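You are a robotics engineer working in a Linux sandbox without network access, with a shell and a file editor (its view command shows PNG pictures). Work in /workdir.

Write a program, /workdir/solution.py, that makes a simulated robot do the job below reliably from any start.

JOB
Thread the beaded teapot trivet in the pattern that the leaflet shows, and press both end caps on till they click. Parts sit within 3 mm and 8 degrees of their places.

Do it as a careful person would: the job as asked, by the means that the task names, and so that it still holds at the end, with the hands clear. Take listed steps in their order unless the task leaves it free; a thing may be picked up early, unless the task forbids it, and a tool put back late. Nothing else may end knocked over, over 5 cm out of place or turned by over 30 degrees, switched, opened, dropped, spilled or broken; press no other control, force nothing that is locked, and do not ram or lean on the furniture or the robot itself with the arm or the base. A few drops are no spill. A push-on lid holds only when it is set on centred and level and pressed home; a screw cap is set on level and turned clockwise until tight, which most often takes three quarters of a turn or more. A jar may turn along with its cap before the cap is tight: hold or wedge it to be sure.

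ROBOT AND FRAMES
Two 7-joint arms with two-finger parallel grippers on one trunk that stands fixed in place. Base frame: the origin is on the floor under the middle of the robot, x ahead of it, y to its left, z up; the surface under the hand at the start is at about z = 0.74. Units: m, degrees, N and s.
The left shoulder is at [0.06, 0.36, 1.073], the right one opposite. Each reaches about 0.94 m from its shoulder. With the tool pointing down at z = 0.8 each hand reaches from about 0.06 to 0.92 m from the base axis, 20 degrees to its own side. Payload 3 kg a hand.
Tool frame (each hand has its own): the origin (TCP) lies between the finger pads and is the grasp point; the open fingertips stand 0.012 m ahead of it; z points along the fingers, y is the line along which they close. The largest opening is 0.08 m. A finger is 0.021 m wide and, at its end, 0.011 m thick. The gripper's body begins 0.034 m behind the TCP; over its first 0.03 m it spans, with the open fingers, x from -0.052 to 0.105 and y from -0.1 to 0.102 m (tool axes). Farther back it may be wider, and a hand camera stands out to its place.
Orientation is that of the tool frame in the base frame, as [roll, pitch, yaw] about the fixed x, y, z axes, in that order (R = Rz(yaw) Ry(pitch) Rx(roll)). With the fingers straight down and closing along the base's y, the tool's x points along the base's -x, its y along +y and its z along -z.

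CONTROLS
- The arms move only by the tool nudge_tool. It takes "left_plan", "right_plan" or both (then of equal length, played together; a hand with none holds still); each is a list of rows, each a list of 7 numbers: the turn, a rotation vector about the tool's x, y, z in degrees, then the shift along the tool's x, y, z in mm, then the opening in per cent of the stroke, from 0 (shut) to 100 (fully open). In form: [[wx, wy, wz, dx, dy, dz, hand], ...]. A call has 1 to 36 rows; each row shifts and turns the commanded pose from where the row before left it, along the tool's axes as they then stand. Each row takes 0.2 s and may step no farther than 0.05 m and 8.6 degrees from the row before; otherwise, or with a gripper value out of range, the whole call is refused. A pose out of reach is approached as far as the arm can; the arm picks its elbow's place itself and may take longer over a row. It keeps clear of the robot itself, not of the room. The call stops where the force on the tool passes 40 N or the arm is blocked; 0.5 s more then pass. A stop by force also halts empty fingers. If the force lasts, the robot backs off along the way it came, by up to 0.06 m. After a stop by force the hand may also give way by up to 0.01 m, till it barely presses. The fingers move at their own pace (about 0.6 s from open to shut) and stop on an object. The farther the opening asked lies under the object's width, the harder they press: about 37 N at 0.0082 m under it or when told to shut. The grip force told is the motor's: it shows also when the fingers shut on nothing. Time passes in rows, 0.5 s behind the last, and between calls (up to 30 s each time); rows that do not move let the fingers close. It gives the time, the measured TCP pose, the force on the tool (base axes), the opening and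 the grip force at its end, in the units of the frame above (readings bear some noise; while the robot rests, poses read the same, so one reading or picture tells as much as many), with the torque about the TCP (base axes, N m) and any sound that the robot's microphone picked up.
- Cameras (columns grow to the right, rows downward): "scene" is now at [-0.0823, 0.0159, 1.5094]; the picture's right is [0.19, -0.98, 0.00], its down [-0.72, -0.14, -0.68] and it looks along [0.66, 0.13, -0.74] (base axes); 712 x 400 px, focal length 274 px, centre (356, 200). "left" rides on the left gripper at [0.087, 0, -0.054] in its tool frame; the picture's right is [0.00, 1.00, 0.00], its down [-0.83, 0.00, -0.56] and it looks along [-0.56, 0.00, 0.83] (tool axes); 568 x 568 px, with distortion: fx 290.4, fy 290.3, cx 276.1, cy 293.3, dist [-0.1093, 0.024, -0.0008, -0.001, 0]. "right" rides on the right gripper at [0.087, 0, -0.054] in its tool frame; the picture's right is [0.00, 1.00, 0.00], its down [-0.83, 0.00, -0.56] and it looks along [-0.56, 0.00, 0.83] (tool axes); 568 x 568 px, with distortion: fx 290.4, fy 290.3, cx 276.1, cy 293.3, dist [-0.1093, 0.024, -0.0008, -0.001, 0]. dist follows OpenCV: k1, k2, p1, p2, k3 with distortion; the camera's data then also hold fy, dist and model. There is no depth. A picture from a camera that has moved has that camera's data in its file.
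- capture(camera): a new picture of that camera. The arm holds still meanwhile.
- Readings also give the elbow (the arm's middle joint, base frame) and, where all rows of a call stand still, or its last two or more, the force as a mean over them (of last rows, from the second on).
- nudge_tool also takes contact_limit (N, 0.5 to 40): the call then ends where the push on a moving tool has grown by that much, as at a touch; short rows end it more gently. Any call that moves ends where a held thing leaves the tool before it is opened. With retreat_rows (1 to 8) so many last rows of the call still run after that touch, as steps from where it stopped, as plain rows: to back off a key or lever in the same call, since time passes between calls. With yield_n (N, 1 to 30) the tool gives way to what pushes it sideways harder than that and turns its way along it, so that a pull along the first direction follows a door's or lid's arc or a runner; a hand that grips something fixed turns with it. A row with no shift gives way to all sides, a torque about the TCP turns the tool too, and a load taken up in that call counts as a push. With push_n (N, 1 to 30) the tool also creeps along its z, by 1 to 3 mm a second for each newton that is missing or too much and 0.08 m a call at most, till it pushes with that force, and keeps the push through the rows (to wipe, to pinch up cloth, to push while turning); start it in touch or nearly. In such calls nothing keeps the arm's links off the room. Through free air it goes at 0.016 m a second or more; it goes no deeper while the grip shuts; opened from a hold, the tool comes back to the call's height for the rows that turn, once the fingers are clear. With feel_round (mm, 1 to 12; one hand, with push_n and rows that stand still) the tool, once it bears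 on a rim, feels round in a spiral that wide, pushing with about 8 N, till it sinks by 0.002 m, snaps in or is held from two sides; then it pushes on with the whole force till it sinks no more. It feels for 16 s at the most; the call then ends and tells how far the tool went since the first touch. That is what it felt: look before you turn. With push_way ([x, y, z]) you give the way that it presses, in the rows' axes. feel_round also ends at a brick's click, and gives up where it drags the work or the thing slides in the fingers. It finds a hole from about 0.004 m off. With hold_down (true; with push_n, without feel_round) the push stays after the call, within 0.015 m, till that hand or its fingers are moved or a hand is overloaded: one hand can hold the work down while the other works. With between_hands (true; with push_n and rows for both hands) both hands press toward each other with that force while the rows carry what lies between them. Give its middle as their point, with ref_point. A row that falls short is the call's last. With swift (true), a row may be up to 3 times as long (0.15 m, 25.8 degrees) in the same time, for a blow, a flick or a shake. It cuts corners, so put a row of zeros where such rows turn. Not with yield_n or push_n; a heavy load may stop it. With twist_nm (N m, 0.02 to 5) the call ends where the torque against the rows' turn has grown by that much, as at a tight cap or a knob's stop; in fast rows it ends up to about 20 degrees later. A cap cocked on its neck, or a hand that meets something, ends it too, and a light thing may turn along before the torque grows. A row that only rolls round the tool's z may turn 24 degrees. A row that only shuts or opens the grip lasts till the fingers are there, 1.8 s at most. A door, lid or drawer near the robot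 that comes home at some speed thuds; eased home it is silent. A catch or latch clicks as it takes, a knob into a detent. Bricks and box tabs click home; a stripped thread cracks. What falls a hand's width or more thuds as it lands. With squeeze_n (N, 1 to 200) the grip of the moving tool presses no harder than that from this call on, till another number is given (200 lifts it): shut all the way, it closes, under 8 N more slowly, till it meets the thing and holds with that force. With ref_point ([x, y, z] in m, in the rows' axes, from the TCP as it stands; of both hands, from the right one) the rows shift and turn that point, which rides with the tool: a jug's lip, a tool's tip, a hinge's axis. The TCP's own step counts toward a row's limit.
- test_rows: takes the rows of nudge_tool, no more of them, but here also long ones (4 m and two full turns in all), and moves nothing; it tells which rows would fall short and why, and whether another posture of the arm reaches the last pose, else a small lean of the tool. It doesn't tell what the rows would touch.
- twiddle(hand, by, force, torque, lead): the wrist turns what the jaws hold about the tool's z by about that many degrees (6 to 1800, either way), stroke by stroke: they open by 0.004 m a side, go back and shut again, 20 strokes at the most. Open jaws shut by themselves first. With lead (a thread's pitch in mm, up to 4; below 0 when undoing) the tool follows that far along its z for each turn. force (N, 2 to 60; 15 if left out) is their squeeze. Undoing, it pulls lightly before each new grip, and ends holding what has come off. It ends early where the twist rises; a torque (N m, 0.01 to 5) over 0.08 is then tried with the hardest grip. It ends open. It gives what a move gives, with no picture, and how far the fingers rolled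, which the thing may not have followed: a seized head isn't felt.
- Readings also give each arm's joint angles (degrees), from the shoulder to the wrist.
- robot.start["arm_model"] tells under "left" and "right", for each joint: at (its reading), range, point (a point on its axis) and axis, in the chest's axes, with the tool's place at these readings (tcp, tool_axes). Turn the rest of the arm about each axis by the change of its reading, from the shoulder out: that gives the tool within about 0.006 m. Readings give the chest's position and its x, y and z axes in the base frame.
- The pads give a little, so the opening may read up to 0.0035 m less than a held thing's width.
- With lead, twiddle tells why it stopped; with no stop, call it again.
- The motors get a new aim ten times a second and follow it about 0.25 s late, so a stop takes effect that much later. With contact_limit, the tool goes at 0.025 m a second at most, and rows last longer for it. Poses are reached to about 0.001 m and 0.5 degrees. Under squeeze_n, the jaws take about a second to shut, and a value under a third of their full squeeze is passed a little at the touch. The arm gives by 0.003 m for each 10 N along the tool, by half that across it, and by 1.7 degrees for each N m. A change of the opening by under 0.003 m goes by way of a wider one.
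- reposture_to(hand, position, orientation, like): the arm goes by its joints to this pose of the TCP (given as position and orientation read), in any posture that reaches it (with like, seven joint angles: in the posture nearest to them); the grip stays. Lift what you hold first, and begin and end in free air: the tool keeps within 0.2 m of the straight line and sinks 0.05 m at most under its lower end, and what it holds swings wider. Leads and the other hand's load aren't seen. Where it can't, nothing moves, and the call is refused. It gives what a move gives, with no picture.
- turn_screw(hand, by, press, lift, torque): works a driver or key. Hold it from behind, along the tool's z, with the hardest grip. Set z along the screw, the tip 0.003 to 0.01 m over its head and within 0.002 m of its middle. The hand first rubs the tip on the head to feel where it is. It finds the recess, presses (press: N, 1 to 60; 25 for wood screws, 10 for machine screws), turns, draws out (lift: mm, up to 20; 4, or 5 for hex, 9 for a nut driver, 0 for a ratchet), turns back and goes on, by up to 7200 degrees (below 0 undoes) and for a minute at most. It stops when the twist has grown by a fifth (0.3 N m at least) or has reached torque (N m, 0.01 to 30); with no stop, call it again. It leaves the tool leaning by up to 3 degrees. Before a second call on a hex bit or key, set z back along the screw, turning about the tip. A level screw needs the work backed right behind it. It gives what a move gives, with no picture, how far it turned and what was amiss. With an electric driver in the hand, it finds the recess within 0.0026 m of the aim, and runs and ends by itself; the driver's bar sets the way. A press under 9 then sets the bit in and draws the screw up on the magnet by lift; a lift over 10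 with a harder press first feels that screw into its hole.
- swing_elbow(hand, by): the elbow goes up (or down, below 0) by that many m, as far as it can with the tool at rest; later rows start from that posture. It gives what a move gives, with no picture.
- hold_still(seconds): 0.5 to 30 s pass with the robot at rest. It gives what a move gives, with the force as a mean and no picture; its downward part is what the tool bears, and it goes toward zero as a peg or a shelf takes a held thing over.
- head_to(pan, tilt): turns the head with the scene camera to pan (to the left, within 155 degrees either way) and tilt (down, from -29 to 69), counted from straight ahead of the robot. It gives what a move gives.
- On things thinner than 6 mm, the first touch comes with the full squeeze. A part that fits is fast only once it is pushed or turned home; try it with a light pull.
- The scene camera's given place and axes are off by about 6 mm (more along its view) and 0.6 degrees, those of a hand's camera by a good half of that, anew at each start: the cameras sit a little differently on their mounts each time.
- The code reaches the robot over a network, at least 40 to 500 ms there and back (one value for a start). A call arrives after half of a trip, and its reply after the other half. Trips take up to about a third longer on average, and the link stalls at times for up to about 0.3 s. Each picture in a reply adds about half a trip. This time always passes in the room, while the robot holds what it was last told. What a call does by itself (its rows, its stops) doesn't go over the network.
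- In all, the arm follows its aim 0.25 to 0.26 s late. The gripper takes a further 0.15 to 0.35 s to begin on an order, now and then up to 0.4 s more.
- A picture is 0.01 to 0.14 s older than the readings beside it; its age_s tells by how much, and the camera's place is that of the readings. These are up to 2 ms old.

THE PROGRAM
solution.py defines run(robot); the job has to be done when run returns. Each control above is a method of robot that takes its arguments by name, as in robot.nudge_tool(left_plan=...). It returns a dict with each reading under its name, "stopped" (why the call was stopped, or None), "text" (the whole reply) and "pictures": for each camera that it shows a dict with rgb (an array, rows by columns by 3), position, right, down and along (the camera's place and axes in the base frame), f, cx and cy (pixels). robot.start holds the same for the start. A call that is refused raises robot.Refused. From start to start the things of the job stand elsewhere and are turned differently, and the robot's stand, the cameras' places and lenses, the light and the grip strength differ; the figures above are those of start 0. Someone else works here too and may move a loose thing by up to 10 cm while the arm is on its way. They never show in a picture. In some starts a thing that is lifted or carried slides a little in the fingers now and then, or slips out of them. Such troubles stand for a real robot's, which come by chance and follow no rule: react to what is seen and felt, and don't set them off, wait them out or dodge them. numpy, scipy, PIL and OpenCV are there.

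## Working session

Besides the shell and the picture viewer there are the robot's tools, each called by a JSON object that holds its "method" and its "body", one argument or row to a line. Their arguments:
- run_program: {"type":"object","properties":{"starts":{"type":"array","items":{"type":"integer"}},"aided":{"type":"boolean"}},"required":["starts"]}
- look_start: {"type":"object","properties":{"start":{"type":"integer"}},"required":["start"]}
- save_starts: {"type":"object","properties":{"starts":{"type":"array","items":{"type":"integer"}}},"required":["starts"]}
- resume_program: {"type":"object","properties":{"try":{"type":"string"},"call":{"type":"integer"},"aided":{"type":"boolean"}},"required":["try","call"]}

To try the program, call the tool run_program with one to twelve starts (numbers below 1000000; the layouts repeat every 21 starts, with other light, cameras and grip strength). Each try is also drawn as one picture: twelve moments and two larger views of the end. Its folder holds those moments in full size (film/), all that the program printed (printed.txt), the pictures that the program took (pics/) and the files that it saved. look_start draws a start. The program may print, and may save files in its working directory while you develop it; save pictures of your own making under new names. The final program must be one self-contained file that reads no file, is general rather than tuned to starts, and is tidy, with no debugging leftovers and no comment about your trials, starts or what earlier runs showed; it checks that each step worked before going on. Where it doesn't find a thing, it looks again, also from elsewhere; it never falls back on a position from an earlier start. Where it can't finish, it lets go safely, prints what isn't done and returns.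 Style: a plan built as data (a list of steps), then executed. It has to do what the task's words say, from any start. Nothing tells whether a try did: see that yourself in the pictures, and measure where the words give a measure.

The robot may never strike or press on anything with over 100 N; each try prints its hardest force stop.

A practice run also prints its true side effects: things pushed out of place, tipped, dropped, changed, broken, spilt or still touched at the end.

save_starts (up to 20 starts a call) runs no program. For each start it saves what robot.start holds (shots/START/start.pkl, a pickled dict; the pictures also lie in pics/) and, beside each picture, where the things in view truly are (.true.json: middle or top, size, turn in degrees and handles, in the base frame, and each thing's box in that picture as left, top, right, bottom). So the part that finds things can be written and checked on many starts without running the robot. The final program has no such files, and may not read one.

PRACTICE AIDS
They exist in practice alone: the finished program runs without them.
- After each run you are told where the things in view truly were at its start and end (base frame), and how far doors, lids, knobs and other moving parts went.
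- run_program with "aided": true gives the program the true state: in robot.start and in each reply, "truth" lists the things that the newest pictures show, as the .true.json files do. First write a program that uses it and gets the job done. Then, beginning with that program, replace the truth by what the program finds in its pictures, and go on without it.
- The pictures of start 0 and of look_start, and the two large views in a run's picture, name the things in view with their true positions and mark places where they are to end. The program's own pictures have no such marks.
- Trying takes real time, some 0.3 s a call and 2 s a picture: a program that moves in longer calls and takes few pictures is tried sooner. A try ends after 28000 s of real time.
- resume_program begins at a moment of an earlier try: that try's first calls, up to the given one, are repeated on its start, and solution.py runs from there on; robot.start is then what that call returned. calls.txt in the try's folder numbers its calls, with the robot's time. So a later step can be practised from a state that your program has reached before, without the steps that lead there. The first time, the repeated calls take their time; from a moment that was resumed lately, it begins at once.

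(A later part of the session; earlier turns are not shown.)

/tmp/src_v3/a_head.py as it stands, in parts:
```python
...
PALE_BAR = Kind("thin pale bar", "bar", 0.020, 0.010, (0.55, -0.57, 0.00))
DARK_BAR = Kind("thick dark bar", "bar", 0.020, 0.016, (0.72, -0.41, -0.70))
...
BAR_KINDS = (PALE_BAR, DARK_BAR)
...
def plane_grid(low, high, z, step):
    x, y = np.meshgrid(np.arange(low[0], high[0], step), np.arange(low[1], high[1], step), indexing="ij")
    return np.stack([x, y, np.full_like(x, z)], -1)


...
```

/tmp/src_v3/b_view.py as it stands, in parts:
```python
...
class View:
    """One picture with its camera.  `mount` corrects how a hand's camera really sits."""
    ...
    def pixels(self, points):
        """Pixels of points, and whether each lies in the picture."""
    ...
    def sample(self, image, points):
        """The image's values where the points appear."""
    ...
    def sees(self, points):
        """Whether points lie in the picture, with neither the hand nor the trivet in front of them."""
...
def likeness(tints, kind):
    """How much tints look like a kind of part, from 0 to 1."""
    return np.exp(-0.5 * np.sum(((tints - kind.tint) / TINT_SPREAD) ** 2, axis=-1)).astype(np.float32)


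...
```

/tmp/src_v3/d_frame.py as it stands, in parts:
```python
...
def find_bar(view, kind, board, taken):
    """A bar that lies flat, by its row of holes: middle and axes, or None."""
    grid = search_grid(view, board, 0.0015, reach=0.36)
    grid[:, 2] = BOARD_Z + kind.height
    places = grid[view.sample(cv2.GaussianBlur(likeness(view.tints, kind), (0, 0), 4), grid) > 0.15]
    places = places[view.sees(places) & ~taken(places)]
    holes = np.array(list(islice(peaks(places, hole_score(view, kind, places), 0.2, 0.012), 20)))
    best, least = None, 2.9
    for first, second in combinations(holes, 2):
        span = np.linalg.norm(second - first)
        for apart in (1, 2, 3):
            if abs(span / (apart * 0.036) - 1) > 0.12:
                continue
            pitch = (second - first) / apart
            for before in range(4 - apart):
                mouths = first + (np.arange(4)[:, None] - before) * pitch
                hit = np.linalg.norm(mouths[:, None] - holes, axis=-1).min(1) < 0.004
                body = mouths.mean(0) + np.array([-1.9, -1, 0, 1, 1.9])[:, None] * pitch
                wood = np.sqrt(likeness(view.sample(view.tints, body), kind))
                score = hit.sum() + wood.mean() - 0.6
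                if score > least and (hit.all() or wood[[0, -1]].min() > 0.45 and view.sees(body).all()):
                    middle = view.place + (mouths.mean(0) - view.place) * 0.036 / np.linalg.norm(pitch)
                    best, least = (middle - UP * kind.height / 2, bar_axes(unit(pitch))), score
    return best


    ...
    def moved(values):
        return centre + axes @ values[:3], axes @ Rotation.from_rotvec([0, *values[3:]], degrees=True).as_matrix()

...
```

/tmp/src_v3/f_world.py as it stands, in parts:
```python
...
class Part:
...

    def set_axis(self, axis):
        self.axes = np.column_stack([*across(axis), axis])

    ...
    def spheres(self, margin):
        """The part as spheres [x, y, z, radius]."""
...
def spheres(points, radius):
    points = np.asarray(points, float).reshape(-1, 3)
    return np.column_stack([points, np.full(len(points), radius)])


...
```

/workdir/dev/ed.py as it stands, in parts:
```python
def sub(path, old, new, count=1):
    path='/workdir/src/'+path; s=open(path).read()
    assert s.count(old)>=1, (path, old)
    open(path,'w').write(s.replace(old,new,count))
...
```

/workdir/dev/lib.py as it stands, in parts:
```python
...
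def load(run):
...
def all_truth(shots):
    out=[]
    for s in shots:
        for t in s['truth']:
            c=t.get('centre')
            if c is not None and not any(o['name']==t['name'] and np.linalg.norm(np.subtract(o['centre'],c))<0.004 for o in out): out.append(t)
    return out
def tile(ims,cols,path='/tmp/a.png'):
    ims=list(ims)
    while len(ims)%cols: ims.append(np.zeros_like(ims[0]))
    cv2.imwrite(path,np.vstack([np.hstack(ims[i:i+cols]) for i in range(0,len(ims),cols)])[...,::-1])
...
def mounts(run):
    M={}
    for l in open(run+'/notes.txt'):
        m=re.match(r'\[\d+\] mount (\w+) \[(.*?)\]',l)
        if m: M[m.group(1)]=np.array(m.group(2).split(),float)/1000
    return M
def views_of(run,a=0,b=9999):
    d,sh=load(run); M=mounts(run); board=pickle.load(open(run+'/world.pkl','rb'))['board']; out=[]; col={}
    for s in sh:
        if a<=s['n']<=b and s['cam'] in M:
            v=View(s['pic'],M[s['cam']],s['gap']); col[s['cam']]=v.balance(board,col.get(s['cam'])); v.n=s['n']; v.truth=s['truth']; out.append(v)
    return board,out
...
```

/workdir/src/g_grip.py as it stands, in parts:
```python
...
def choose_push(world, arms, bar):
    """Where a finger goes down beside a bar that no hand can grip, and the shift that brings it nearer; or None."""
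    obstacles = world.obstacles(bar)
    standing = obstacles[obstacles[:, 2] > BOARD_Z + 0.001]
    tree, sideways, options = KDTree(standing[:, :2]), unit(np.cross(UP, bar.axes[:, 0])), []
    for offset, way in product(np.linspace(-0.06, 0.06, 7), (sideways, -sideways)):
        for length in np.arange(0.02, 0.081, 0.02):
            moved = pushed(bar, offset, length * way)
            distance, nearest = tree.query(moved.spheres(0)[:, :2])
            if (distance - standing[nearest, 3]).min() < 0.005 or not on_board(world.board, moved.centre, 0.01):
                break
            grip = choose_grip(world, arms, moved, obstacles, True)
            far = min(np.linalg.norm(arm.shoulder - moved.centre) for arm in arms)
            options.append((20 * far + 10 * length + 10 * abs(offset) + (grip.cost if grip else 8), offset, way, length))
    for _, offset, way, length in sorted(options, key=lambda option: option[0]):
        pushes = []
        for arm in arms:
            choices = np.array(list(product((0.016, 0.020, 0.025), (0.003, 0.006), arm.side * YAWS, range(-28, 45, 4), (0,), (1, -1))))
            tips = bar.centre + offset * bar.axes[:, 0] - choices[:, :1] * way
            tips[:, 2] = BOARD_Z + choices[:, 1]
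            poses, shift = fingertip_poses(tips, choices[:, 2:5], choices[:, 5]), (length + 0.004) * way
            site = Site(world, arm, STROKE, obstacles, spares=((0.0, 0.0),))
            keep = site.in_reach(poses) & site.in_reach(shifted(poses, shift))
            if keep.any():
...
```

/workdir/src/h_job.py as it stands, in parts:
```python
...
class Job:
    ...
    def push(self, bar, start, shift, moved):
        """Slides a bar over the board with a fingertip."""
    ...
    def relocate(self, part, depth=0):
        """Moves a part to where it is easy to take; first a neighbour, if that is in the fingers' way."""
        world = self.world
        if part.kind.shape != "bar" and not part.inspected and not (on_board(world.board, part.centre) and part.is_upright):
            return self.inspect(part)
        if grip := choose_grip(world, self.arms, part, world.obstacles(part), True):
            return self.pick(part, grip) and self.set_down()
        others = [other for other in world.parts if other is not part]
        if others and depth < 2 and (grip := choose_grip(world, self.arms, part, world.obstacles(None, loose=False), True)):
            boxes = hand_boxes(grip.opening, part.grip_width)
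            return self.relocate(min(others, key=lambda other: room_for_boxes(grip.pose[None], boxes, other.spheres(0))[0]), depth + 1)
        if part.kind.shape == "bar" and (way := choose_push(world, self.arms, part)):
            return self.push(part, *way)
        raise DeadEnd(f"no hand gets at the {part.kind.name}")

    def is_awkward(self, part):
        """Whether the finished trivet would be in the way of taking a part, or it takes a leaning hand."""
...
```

```bash
cd /workdir; for s in 1 2 8 10 3 6; do echo "=== $s"; grep -E "push|now|TROUBLE|pick (thin|thick|end)|search|inspected|gap" runs/024_start$s/notes.txt | cut -c1-230 | grep -v "gap 0.02[345]" | head -40; grep -A30 WORLD runs/024_start$s/notes.txt | tail -22 | grep -E "bar|cap"; done
```

```text
=== 1
[43] down [ 0.178  -0.3432 -3.7765] stopped in row 13 (left hand): the force on the tool changed by as much as was asked; the commanded pose now lies on the row's line, as far along as the tool got [0.5, 0.2, 0.0]
[57] down [-0.8832 -0.7857 -3.8405] stopped in row 12 (left hand): the force on the tool changed by as much as was asked; the commanded pose now lies on the row's line, as far along as the tool got [0.0, 0.6, -0.2]
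[70] down [ 0.3412  0.297  -3.2679] stopped in row 11 (left hand): the force on the tool changed by as much as was asked; the commanded pose now lies on the row's line, as far along as the tool got [0.9, 0.8, 0.7]
[91] inspected end cap [0.7504 0.178  0.7603] [0. 0. 1.] 0.0 5.261435635608246
[97] pick end cap [0.7504 0.1779 0.7602] left [   0.7533    0.1779    0.7681 -180.1148  -15.1155   -0.2617] 0.0337 0.0 0.06 err [-0.2463  0.3847 -0.4684]
[100] gap 0.0197
[103] down [-0.1377  0.6384 -4.884 ] stopped in row 12 (left hand): the force on the tool changed by as much as was asked; the commanded pose now lies on the row's line, as far along as the tool got [-0.3, 0.3, -0.1]
[106] push thin pale bar [0.9085 0.1681 0.7565] [ 0.1211 -0.9926  0.0008] left [  0.8878   0.1981   0.772  -50.     -24.       0.    ] 5.6041542152325885 [-0.0238 -0.0029  0.    ]
[114] pushed [-0.0242 -0.0039  0.0016] None
[132] now [(array([0.8999, 0.1666, 0.7563]), array([ 0.331 , -0.9436,  0.0003]))] [0.9012 0.1686 0.7565] [ 0.3308 -0.9437  0.0008]
[139] pick thin pale bar [0.8997 0.1666 0.7569] left [  0.8796   0.2235   0.7692 109.4236  36.       0.    ] 0.027 1.82 0.06 err [-0.2619  0.9013 -1.0842]
[142] gap 0.0187
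[145] down [-0.4262  0.7438 -2.8829] stopped in row 10 (left hand): the force on the tool changed by as much as was asked; the commanded pose now lies on the row's line, as far along as the tool got [0.5, -0.1, 0.6]
[148]     thick dark bar [0.8244 0.2132 0.7598] 3.0 [-0.4132 -0.9106 -0.0054]
[148]     end cap [ 0.6476 -0.015   0.7598] 4.16 
[148]     end cap [0.7797 0.258  0.7597] 3.84 
[148]     thin pale bar [0.645  0.2724 0.7568] 3.0 [ 0.006  -1.     -0.0057]
=== 2
[42] down [ 0.5177  0.6139 -3.641 ] stopped in row 12 (left hand): the force on the tool changed by as much as was asked; the commanded pose now lies on the row's line, as far along as the tool got [0.0, -0.5, 0.1]
[56] down [ 0.0997 -0.5007 -3.3977] stopped in row 11 (left hand): the force on the tool changed by as much as was asked; the commanded pose now lies on the row's line, as far along as the tool got [0.1, -0.3, 0.7]
[64] pick thin pale bar [0.7501 0.1557 0.7567] right [  0.7502   0.0785   0.7679  90.075  -28.       0.    ] 0.034 0.75 0.09 err [-1.0555  1.7444  1.3511]
[67] gap 0.0
[68] TROUBLE the fingers did not close on the thin pale bar [  0.7512   0.0767   0.7665  90.075  -28.       0.    ]
[77] push thick dark bar [0.8444 0.1561 0.7599] [ 0.0656  0.9978 -0.0022] left [   0.7794    0.2331    0.7671 -100.        4.        0.    ] 3.3176414346694956 [ 0.0239 -0.0016 -0.    ]
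[83] pushed [ 0.0236 -0.0017  0.001 ] None
[99] now [(array([0.8499, 0.1548, 0.7594]), array([ 0.2085,  0.978 , -0.0044]))] [0.8516 0.157  0.7599] [ 0.2777  0.9607 -0.0021]
[99] push thick dark bar [0.8499 0.1548 0.7594] [ 0.2085  0.978  -0.0044] left [  0.8786   0.2161   0.7714   0.     -16.       0.    ] 3.19 [-0.0235  0.005   0.    ]
[106] pushed [-0.0165  0.004  -0.0001] stopped in row 6 (left hand): the force on the tool changed by as much as was asked; the commanded pose now lies on the row's line, as far along as the tool got
[123] now [(array([0.8377, 0.1571, 0.7596]), array([ 0.0564,  0.9984, -0.0029]))] [0.8338 0.1585 0.7594] [ 0.036   0.9993 -0.0044]
[127] pick thick dark bar [0.8375 0.1573 0.76  ] left [  0.8414   0.2302   0.7688 -93.0476   0.       0.    ] 0.034 0.52 0.06 err [-0.4769  0.6129 -1.4479]
[130] gap 0.0185
[133] down [ 1.0759  0.5276 -3.0356] stopped in row 12 (left hand): the force on the tool changed by as much as was asked; the commanded pose now lies on the row's line, as far along as the tool got [0.5, 0.8, 1.0]
[136]     end cap [ 0.7683 -0.1233  0.7601] 7.2 
[136]     end cap [0.8235 0.3197 0.7598] 5.47 
[136]     thin pale bar [0.805  0.1365 0.757 ] 3.0 [0.0273 0.9996 0.0005]
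[136]     thick dark bar [0.7603 0.225  0.7598] 3.0 [0.4989 0.8667 0.0001]
=== 8
[41] down [ 0.0395 -0.6055 -3.3232] stopped in row 12 (left hand): the force on the tool changed by as much as was asked; the commanded pose now lies on the row's line, as far along as the tool got [-0.1, 0.7, 0.7]
[64] inspected end cap [ 0.8597 -0.077   0.7597] [0. 0. 1.] 0.0 5.800000000000002
[71] pick end cap [ 0.8597 -0.077   0.7597] right [  0.858   -0.0775   0.7679  14.4279 -22.4483   0.454 ] 0.0337 0.0 0.06 err [ 0.0382 -0.0222  0.6566]
[74] gap 0.0197
[77] down [ 0.6604  0.5404 -4.576 ] stopped in row 12 (right hand): the force on the tool changed by as much as was asked; the commanded pose now lies on the row's line, as far along as the tool got [0.2, -0.7, 1.3]
[86] pick thin pale bar [0.8002 0.1058 0.7569] left [  0.8003   0.183    0.7694 -90.0682 -28.       0.    ] 0.034 0.89 0.09 err [0.3996 0.8246 1.6838]
[89] gap 0.0188
[92] down [ 0.3696 -0.6761 -3.3231] stopped in row 12 (left hand): the force on the tool changed by as much as was asked; the commanded pose now lies on the row's line, as far along as the tool got [0.5, 0.2, 0.4]
[95] push thick dark bar [0.8956 0.2434 0.7598] [-0.221  -0.9753 -0.0036] left [   0.9182    0.285     0.772  -180.       24.        0.    ] 6.014524505127952 [-0.0624  0.0141 -0.    ]
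[104] pushed [-0.0639  0.0129 -0.0008] None
[120] now [(array([0.8352, 0.2805, 0.7595]), array([-0.0029, -1.    ,  0.0017]))] [0.8371 0.2567 0.7598] [-0.221  -0.9753 -0.0036]
[125] pick thin pale bar [0.7948 0.1886 0.7571] left [ 0.7948  0.1919  0.7684 89.8967 22.      0.    ] 0.034 0.72 0.09 err [ 0.1718 -0.7799 -0.522 ]
[128] gap 0.0193
[131] down [ 0.7648  0.1408 -3.002 ] stopped in row 10 (left hand): the force on the tool changed by as much as was asked; the commanded pose now lies on the row's line, as far along as the tool got [-0.6, 0.4, 0.3]
[134]     end cap [0.7931 0.3184 0.7599] 6.05 
[134]     end cap [ 0.6598 -0.0207  0.7616] 2.2 
[134]     thick dark bar [0.8351 0.2804 0.7597] 3.0 [-0.0007 -1.     -0.0037]
[134]     thin pale bar [0.7655 0.3853 0.7567] 3.0 [-0.8691 -0.4946 -0.0008]
=== 10
[33] search end cap
[47] inspected end cap [0.8579 0.1317 0.7501] [-0.1384 -0.9632 -0.2303] 103.31669726151881 1.476543757191818
[58] down [ 0.906  -0.1497 -3.5465] stopped in row 11 (left hand): the force on the tool changed by as much as was asked; the commanded pose now lies on the row's line, as far along as the tool got [0.4, 0.2, -0.6]
[73] down [ 0.4843  0.5286 -3.5069] stopped in row 12 (right hand): the force on the tool changed by as much as was asked; the commanded pose now lies on the row's line, as far along as the tool got [0.4, 0.0, 0.4]
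[82] pick end cap [0.8578 0.1314 0.7503] left [  0.8594   0.1306   0.7616  -4.8285 -19.1587   4.0214] 0.0337 2.26 0.06 err [ 1.1929  0.1564 -0.5835]
[85] gap 0.0191
[88] down [ 1.3936 -0.2377 -3.8593] stopped in row 11 (left hand): the force on the tool changed by as much as was asked; the commanded pose now lies on the row's line, as far along as the tool got [0.4, -0.6, -0.6]
[105] inspected end cap [0.7222 0.1327 0.7624] [ 0.2267  0.3857 -0.8943] 153.42292655857517 4.722524018179155
[120] inspected green bead [0.8318 0.2952 0.752 ] [-0.9627  0.0195  0.27  ] 74.33425951701034 3.4618989233783366
[131] down [ 0.7274  0.3156 -2.4455] stopped in row 11 (left hand): the force on the tool changed by as much as was asked; the commanded pose now lies on the row's line, as far along as the tool got [-0.6, 0.2, 0.4]
[140] pick end cap [0.722  0.1328 0.7621] left [   0.7226    0.1346    0.7673 -108.6718  -20.1853   -0.0176] 0.0337 0.0 0.06 err [ 0.5992  0.3217 -0.9768]
[143] gap 0.0197
[147] down [-0.3151  0.3019 -2.5155] stopped in row 11 (left hand): the force on the tool changed by as much as was asked; the commanded pose now lies on the row's line, as far along as the tool got [0.6, 0.0, 0.7]
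[165] inspected end cap [0.706  0.102  0.7618] [-0.5757 -0.8158 -0.0557] 93.19111460137692 3.166826221304718
[169] pick end cap [0.7061 0.1021 0.7619] left [ 0.7059  0.1018  0.7675 46.712  -1.8678  0.4388] 0.0337 0.0 0.12 err [ 1.4133 -0.2596 -1.7402]
[172] gap 0.0197
[175] down [-2.0818  0.8393 -1.5617] stopped in row 9 (left hand): the force on the tool changed by as much as was asked; the commanded pose now lies on the row's line, as far along as the tool got [0.3, -0.5, 0.1]
[192] inspected end cap [0.7086 0.099  0.7626] [-0.1761 -0.7336  0.6563] 48.979172167035 3.980580604432313
[196] pick end cap [0.7086 0.099  0.7627] left [   0.7085    0.099     0.7682 -132.0154    0.559     0.0182] 0.0337 0.0 0.09 err [ 0.3477 -1.2572 -0.796 ]
[199] gap 0.0197
[202] down [ 0.9203  1.4669 -3.2497] stopped in row 13 (left hand): the force on the tool changed by as much as was asked; the commanded pose now lies on the row's line, as far along as the tool got [-0.9, 0.2, 1.1]
[217] inspected end cap [0.7133 0.1027 0.7598] [0. 0. 1.] 0.0 4.50963607933326
[217]     thin pale bar [0.4911 0.1252 0.7564] 3.0 [0.1382 0.9904 0.0074]
[217]     thick dark bar [0.6706 0.3371 0.7593] 3.0 [ 0.9882 -0.1532 -0.0002]
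[217]     end cap [ 0.6951 -0.0631  0.7599] 5.42 
[217]     end cap [0.7133 0.1027 0.7598] 4.51 
=== 3
[32] search thick dark bar
[95] down [ 0.9095  0.9545 -3.3469] stopped in row 11 (left hand): the force on the tool changed by as much as was asked; the commanded pose now lies on the row's line, as far along as the tool got [-0.3, -0.1, 0.7]
[98]     thin pale bar [ 0.7822 -0.0895  0.7569] 3.0 [-0.5228 -0.8524 -0.0009]
[98]     end cap [ 0.6001 -0.1142  0.76  ] 7.0 
[98]     end cap [0.527  0.0378 0.7597] 6.43 
[98]     thick dark bar [ 0.7842 -0.0773  0.7591] 3.0 [0.5075 0.8614 0.0219]
=== 6
[32] search end cap
[71] inspected end cap [0.8821 0.0857 0.7497] [ 0.9208 -0.2979 -0.2517] 104.57615887208073 2.0401009140803232
[89] inspected red bead [0.9091 0.1802 0.7525] [-0.4421  0.4404  0.7814] 38.61334152771192 4.488967844799439
[100] down [ 1.7996 -0.5643 -3.0143] stopped in row 10 (left hand): the force on the tool changed by as much as was asked; the commanded pose now lies on the row's line, as far along as the tool got [1.0, -0.1, -0.3]
[114] down [ 0.5611 -0.3923 -3.2464] stopped in row 12 (left hand): the force on the tool changed by as much as was asked; the commanded pose now lies on the row's line, as far along as the tool got [-0.6, -0.5, -0.4]
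[121] pick thin pale bar [0.5727 0.2222 0.7572] left [   0.5461    0.1923    0.7663 -131.6756    0.        0.    ] 0.034 0.0 0.06 err [-1.8451  1.4218 -0.8635]
[124] gap 0.019
[127] down [ 1.1189 -1.5146 -3.3055] stopped in row 11 (left hand): the force on the tool changed by as much as was asked; the commanded pose now lies on the row's line, as far along as the tool got [0.5, -0.4, 0.7]
[130]     thick dark bar [0.8217 0.2515 0.7599] 3.0 [ 0.2146 -0.9767  0.0016]
[130]     end cap [0.8371 0.3984 0.7606] 5.67 
[130]     end cap [0.8821 0.0857 0.7496] 3.02 
[130]     thin pale bar [0.5949 0.0591 0.7571] 3.0 [ 0.0017 -1.     -0.0034]
```

```bash
cd /workdir; cat > /tmp/t.py <<'EOF'
exec(open('dev/lib.py').read())
d,sh=load('024_start3')
T=all_truth(sh)
for t in T:
    if 'bead' not in t['name']: print({k:v for k,v in t.items() if k!='box'})
tgt=np.array([0.873,-0.03,0.755])
ims=[]
for s in sh:
    v=View(s['pic']); uv,ins=v.pixels(tgt)
    dist=np.linalg.norm(v.place-tgt)
    if ins and dist<0.3 and s['cam']!='scene' and v.sees(tgt): ims.append((dist,s))
ims.sort(key=lambda x:x[0])
print([(round(a,2),s['n']) for a,s in ims])
tile([s['pic']['rgb'] for _,s in ims[:4]],2)
EOF
python3 /tmp/t.py
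```

```text
[(np.float64(0.29), 51), (np.float64(0.3), 82), (np.float64(0.3), 11)]
```

View /tmp/a.png

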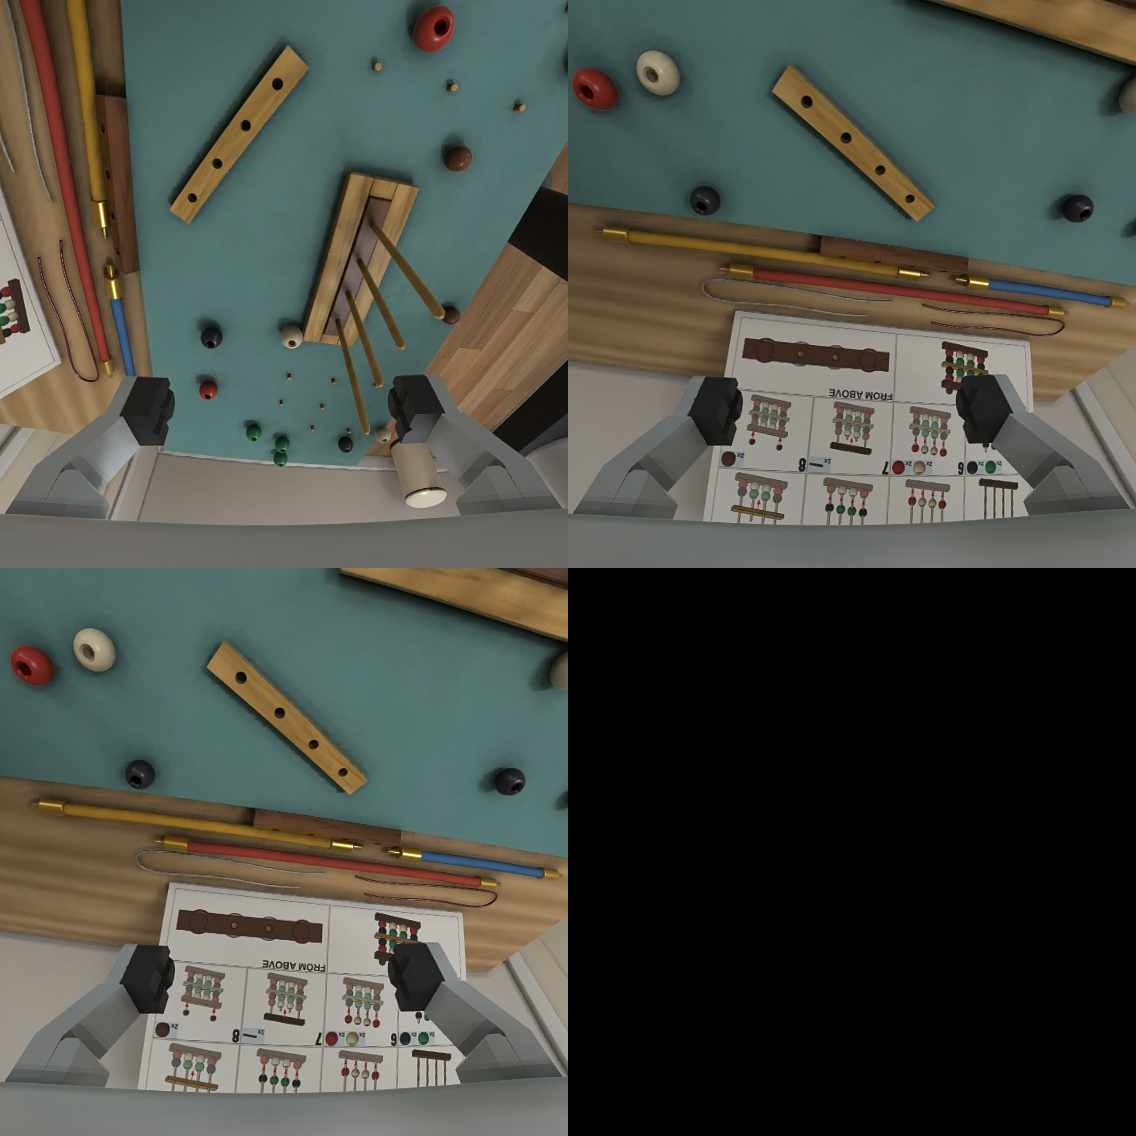

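```bash
cd /workdir; cat > /tmp/t.py <<'EOF'
exec(open('dev/lib.py').read())
d,sh=load('024_start3')
names={}
for e in d['log']:
    for t in e['out'].get('truth') or []:
        if 'bead' not in t['name']: names[t['name']]=t
for t in names.values(): print({k:v for k,v in t.items() if k!='box'})
M=mounts('024_start3') if True else None
tgt=np.array([0.873,-0.03,0.755])
ims=[]
for s in sh:
    if s['cam']=='scene': continue
    v=View(s['pic'],M[s['cam']]); uv,ins=v.pixels(tgt)
    dist=np.linalg.norm(v.place-tgt)
    if ins and dist<0.36 and v.sees(tgt):
        g=plane_grid((0.84,-0.14),(0.92,0.08),0.758,0.0003)[::-1,::-1]
        im=np.clip(v.sample(v.rgb,g)*1.6,0,255).astype(np.uint8).copy()
        cv2.putText(im,f"{s['n']} {np.round(v.place,2)}",(5,15),0,0.5,(255,255,255))
        ims.append((dist,im))
ims.sort(key=lambda x:x[0])
tile([i for _,i in ims[:8]],2)
EOF
python3 /tmp/t.py
```

```text
Traceback (most recent call last):
  File "/tmp/t.py", line 8, in <module>
    M=mounts('024_start3') if True else None
      ~~~~~~^^^^^^^^^^^^^^
  File "<string>", line 51, in mounts
FileNotFoundError: [Errno 2] No such file or directory: '024_start3/notes.txt'
```

View /tmp/a.png

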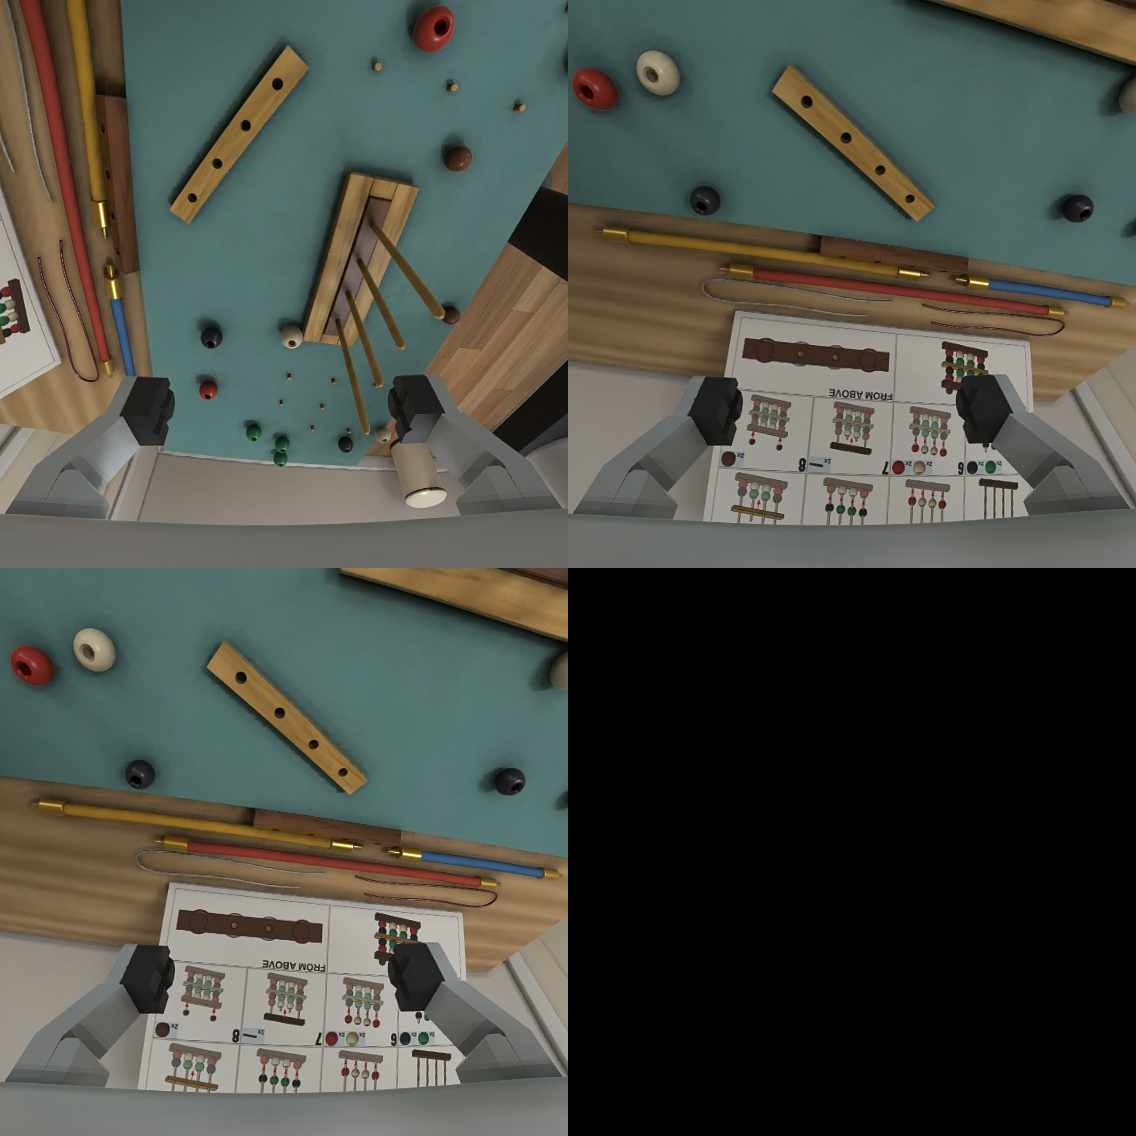

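```bash
cd /workdir; sed -n '48,80p' dev/lib.py; sed -i "s#mounts('024_start3')#mounts('runs/024_start3')#" /tmp/t.py; python3 /tmp/t.py
```

```text
import re
def mounts(run):
    M={}
    for l in open(run+'/notes.txt'):
        m=re.match(r'\[\d+\] mount (\w+) \[(.*?)\]',l)
        if m: M[m.group(1)]=np.array(m.group(2).split(),float)/1000
    return M
def views_of(run,a=0,b=9999):
    d,sh=load(run); M=mounts(run); board=pickle.load(open(run+'/world.pkl','rb'))['board']; out=[]; col={}
    for s in sh:
        if a<=s['n']<=b and s['cam'] in M:
            v=View(s['pic'],M[s['cam']],s['gap']); col[s['cam']]=v.balance(board,col.get(s['cam'])); v.n=s['n']; v.truth=s['truth']; out.append(v)
    return board,out
def rectified(v,c,half=0.016,size=320,gain=1.6):
    f,s=across(unit(c-v.place)); g=np.linspace(-half,half,size)
    return np.clip(v.sample(v.rgb,c+g[None,:,None]*f+g[:,None,None]*s)*gain,0,255).astype(np.uint8).copy()
```

View /tmp/a.png

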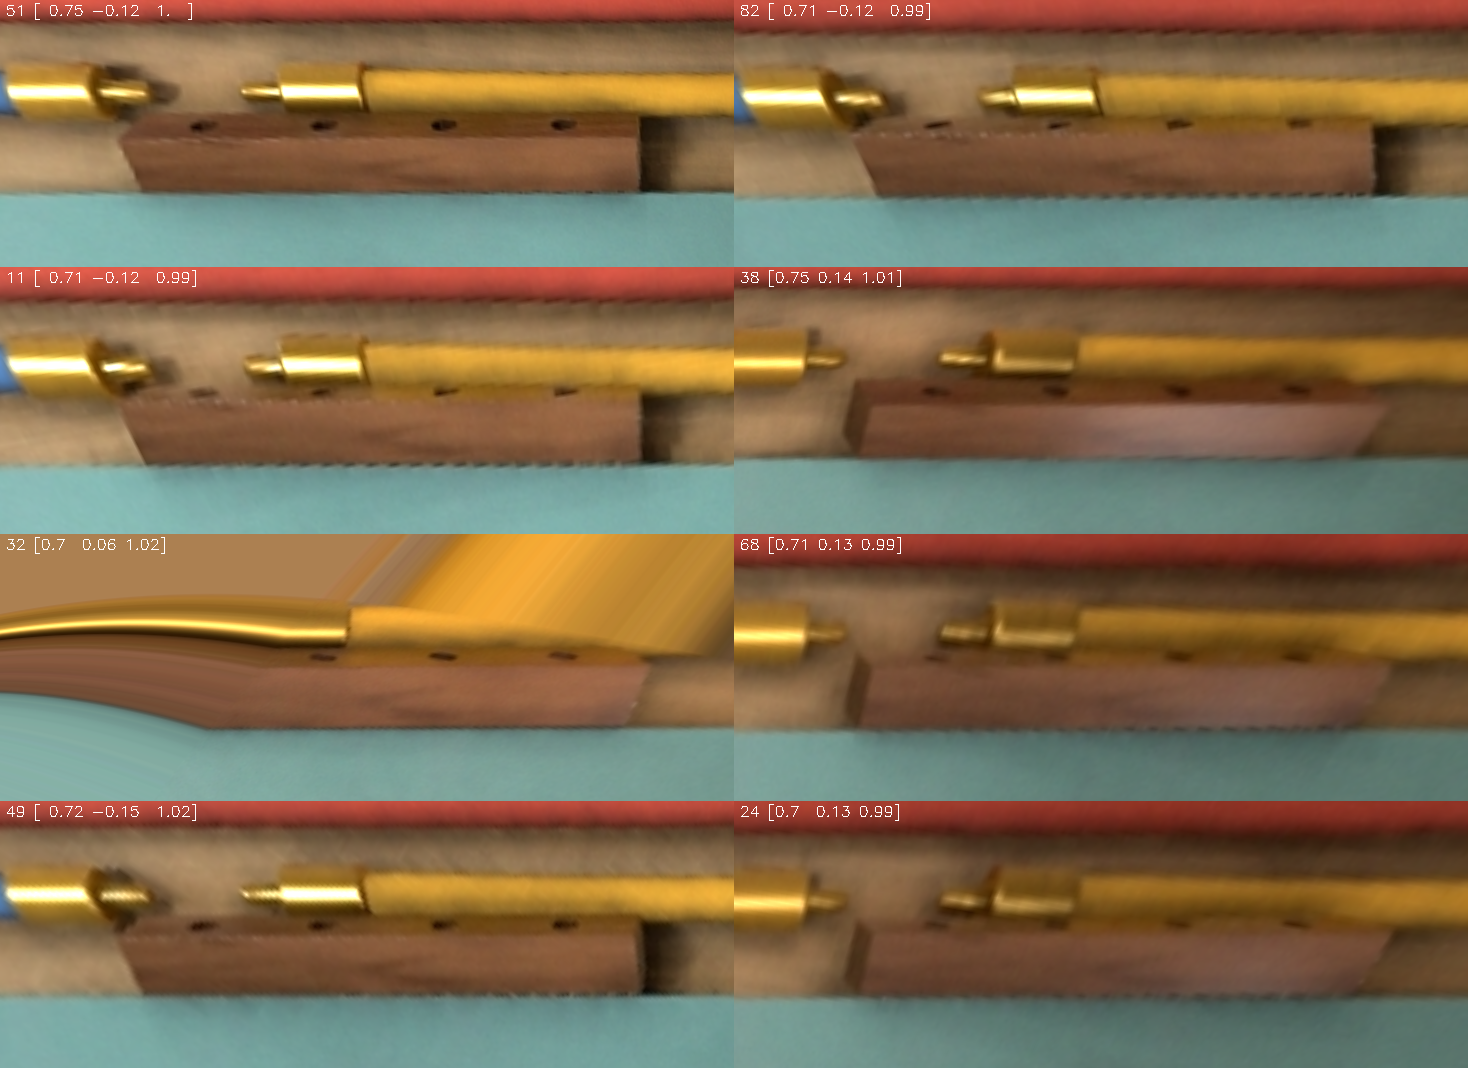

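```bash
cd /workdir; cat > /tmp/t.py <<'EOF'
exec(open('dev/lib.py').read())
board,vs=views_of('runs/024_start3')
c=np.array([0.7822,-0.0895,0.762]); way=np.array([-0.5228,-0.8524,0])
body=c+np.array([-1.9,-1,0,1,1.9])[:,None]*0.036*way
for v in vs:
    if v.sees(body).all() and np.linalg.norm(v.place-c)<0.36:
        t=v.sample(v.tints,body)
        g=find_bar(v,DARK_BAR,board,lambda p: np.zeros(len(p),bool))
        print(v.n,np.median(t,0).round(2),np.sqrt(likeness(t,PALE_BAR)).mean().round(2),np.sqrt(likeness(t,DARK_BAR)).mean().round(2),None if g is None else g[0].round(3))
print('gap')
line_=np.array([[0.872,y,0.76] for y in np.linspace(-0.09,0.03,7)]); tab=np.array([[0.880,y,0.74] for y in (-0.2,-0.18,-0.16,0.08,0.1,0.12)])
for v in vs:
    if v.sees(line_).all() and np.linalg.norm(v.place-line_[3])<0.36:
        t=v.sample(v.tints,line_); u=v.sample(v.tints,tab[v.sees(tab)])
        print(v.n,np.median(t,0).round(2),np.sqrt(likeness(t,DARK_BAR)).mean().round(2),'table',np.median(u,0).round(2),np.sqrt(likeness(u,DARK_BAR)).mean().round(2),np.sqrt(likeness(u,PALE_BAR)).mean().round(2))
ims=[cv2.resize(cv2.imread(glob.glob(f'shots/{s}/pics/*scene.png')[0])[60:330,130:610,::-1],None,fx=1,fy=1) for s in (3,6,1,8,10,12,14,16,18)]
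tile(ims,3)
EOF
python3 /tmp/t.py
```

```text
3 [ 0.55 -0.55  0.04] 0.94 0.26 None
9 [ 0.57 -0.55  0.07] 0.92 0.24 None
11 [ 0.55 -0.57  0.03] 0.94 0.27 None
13 [ 0.55 -0.55 -0.04] 0.95 0.28 [ 0.655 -0.001  0.77 ]
28 [ 0.55 -0.55  0.06] 0.93 0.23 [0.658 0.012 0.779]
30 [ 0.56 -0.56 -0.25] 0.88 0.33 [0.659 0.001 0.76 ]
32 [ 0.54 -0.56  0.08] 0.92 0.21 [ 0.667 -0.007  0.77 ]
38 [ 0.56 -0.56  0.  ] 0.93 0.26 [0.661 0.021 0.746]
47 [ 0.56 -0.53  0.06] 0.92 0.27 None
49 [ 0.56 -0.55  0.03] 0.94 0.27 [ 0.666 -0.01   0.765]
51 [ 0.55 -0.56  0.  ] 0.94 0.29 [ 0.882 -0.035  0.75 ]
73 [ 0.56 -0.56  0.05] 0.93 0.25 None
80 [ 0.56 -0.54  0.07] 0.94 0.25 None
82 [ 0.57 -0.56  0.03] 0.94 0.28 [ 0.882 -0.035  0.75 ]
84 [ 0.55 -0.56 -0.03] 0.94 0.28 [ 0.655 -0.001  0.77 ]
gap
11 [ 0.69 -0.34 -0.6 ] 0.89 table [ 0.51 -0.29 -0.22] 0.39 0.19
24 [ 0.64 -0.24 -0.68] 0.51 table [ 0.53 -0.33 -0.35] 0.53 0.23
36 [ 0.57 -0.13 -0.38] 0.3 table [ 0.51 -0.34 -0.35] 0.5 0.25
38 [ 0.57 -0.15 -0.32] 0.31 table [ 0.52 -0.32 -0.28] 0.5 0.25
49 [ 0.68 -0.36 -0.62] 0.94 table [ 0.5  -0.3  -0.22] 0.4 0.21
51 [ 0.69 -0.36 -0.63] 0.95 table [ 0.47 -0.26 -0.1 ] 0.33 0.17
68 [ 0.63 -0.24 -0.66] 0.48 table [ 0.52 -0.33 -0.35] 0.52 0.25
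82 [ 0.69 -0.35 -0.61] 0.92 table [ 0.51 -0.3  -0.21] 0.41 0.21
```

View /tmp/a.png

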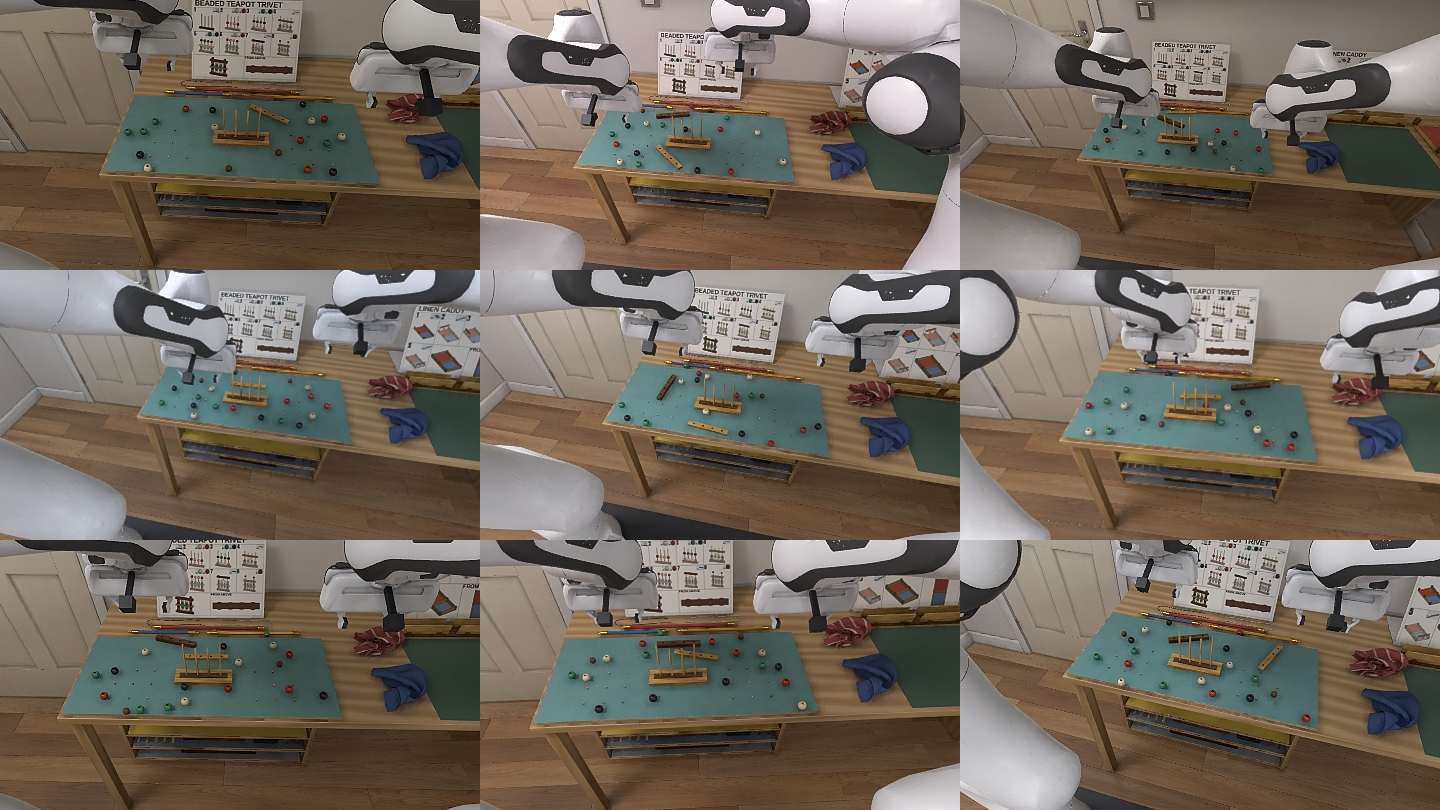

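```bash
cd /workdir; cat > /tmp/e.py <<'EOF'
exec(open('dev/ed.py').read())
sub('d_frame.py','''                wood = np.sqrt(likeness(view.sample(view.tints, body), kind))
                score = hit.sum() + wood.mean() - 0.6
''','''                woods = {sort: np.sqrt(likeness(view.sample(view.tints, body), sort)) for sort in BAR_KINDS}
                wood = woods[kind]
                score = hit.sum() + wood.mean() - 0.6 if max(BAR_KINDS, key=lambda sort: woods[sort].mean()) is kind else 0
''')
sub('g_grip.py','''    for offset, way in product(np.linspace(-0.06, 0.06, 7), (sideways, -sideways)):
        for length in np.arange(0.02, 0.081, 0.02):
''','''    shoulder = min((arm.shoulder for arm in arms), key=lambda place: np.linalg.norm(place - bar.centre))
    way = sideways * np.sign(sideways @ (shoulder - bar.centre))
    for offset in np.linspace(-0.06, 0.06, 7):
        for length in np.arange(0.02, 0.081, 0.02):
''')
sub('g_grip.py','''            far = min(np.linalg.norm(arm.shoulder - moved.centre) for arm in arms)
            options.append((20 * far + 10 * length + 10 * abs(offset) + (grip.cost if grip else 8), offset, way, length))
    for _, offset, way, length in sorted(options, key=lambda option: option[0]):
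''','''            far = np.linalg.norm(shoulder - moved.centre)
            options.append((20 * far + 10 * length + 10 * abs(offset) + (grip.cost if grip else 8), offset, length))
    for _, offset, length in sorted(options):
''')
sub('h_job.py','''            return self.push(part, *way)
''','''            return self.push(part, *way)
        if others and depth < 2 and (nearest := min(others, key=part.distance_to)).distance_to(part) < 0.06:
            return self.relocate(nearest, depth + 1)
''')
sub('f_world.py','''    def set_axis(self''','''    def distance_to(self, other):
        return np.linalg.norm(self.spheres(0)[:, None, :2] - other.spheres(0)[:, :2], axis=-1).min()

    def set_axis(self''')
EOF
python3 /tmp/e.py; dev/build.sh
```

```text
2025 solution.py
```

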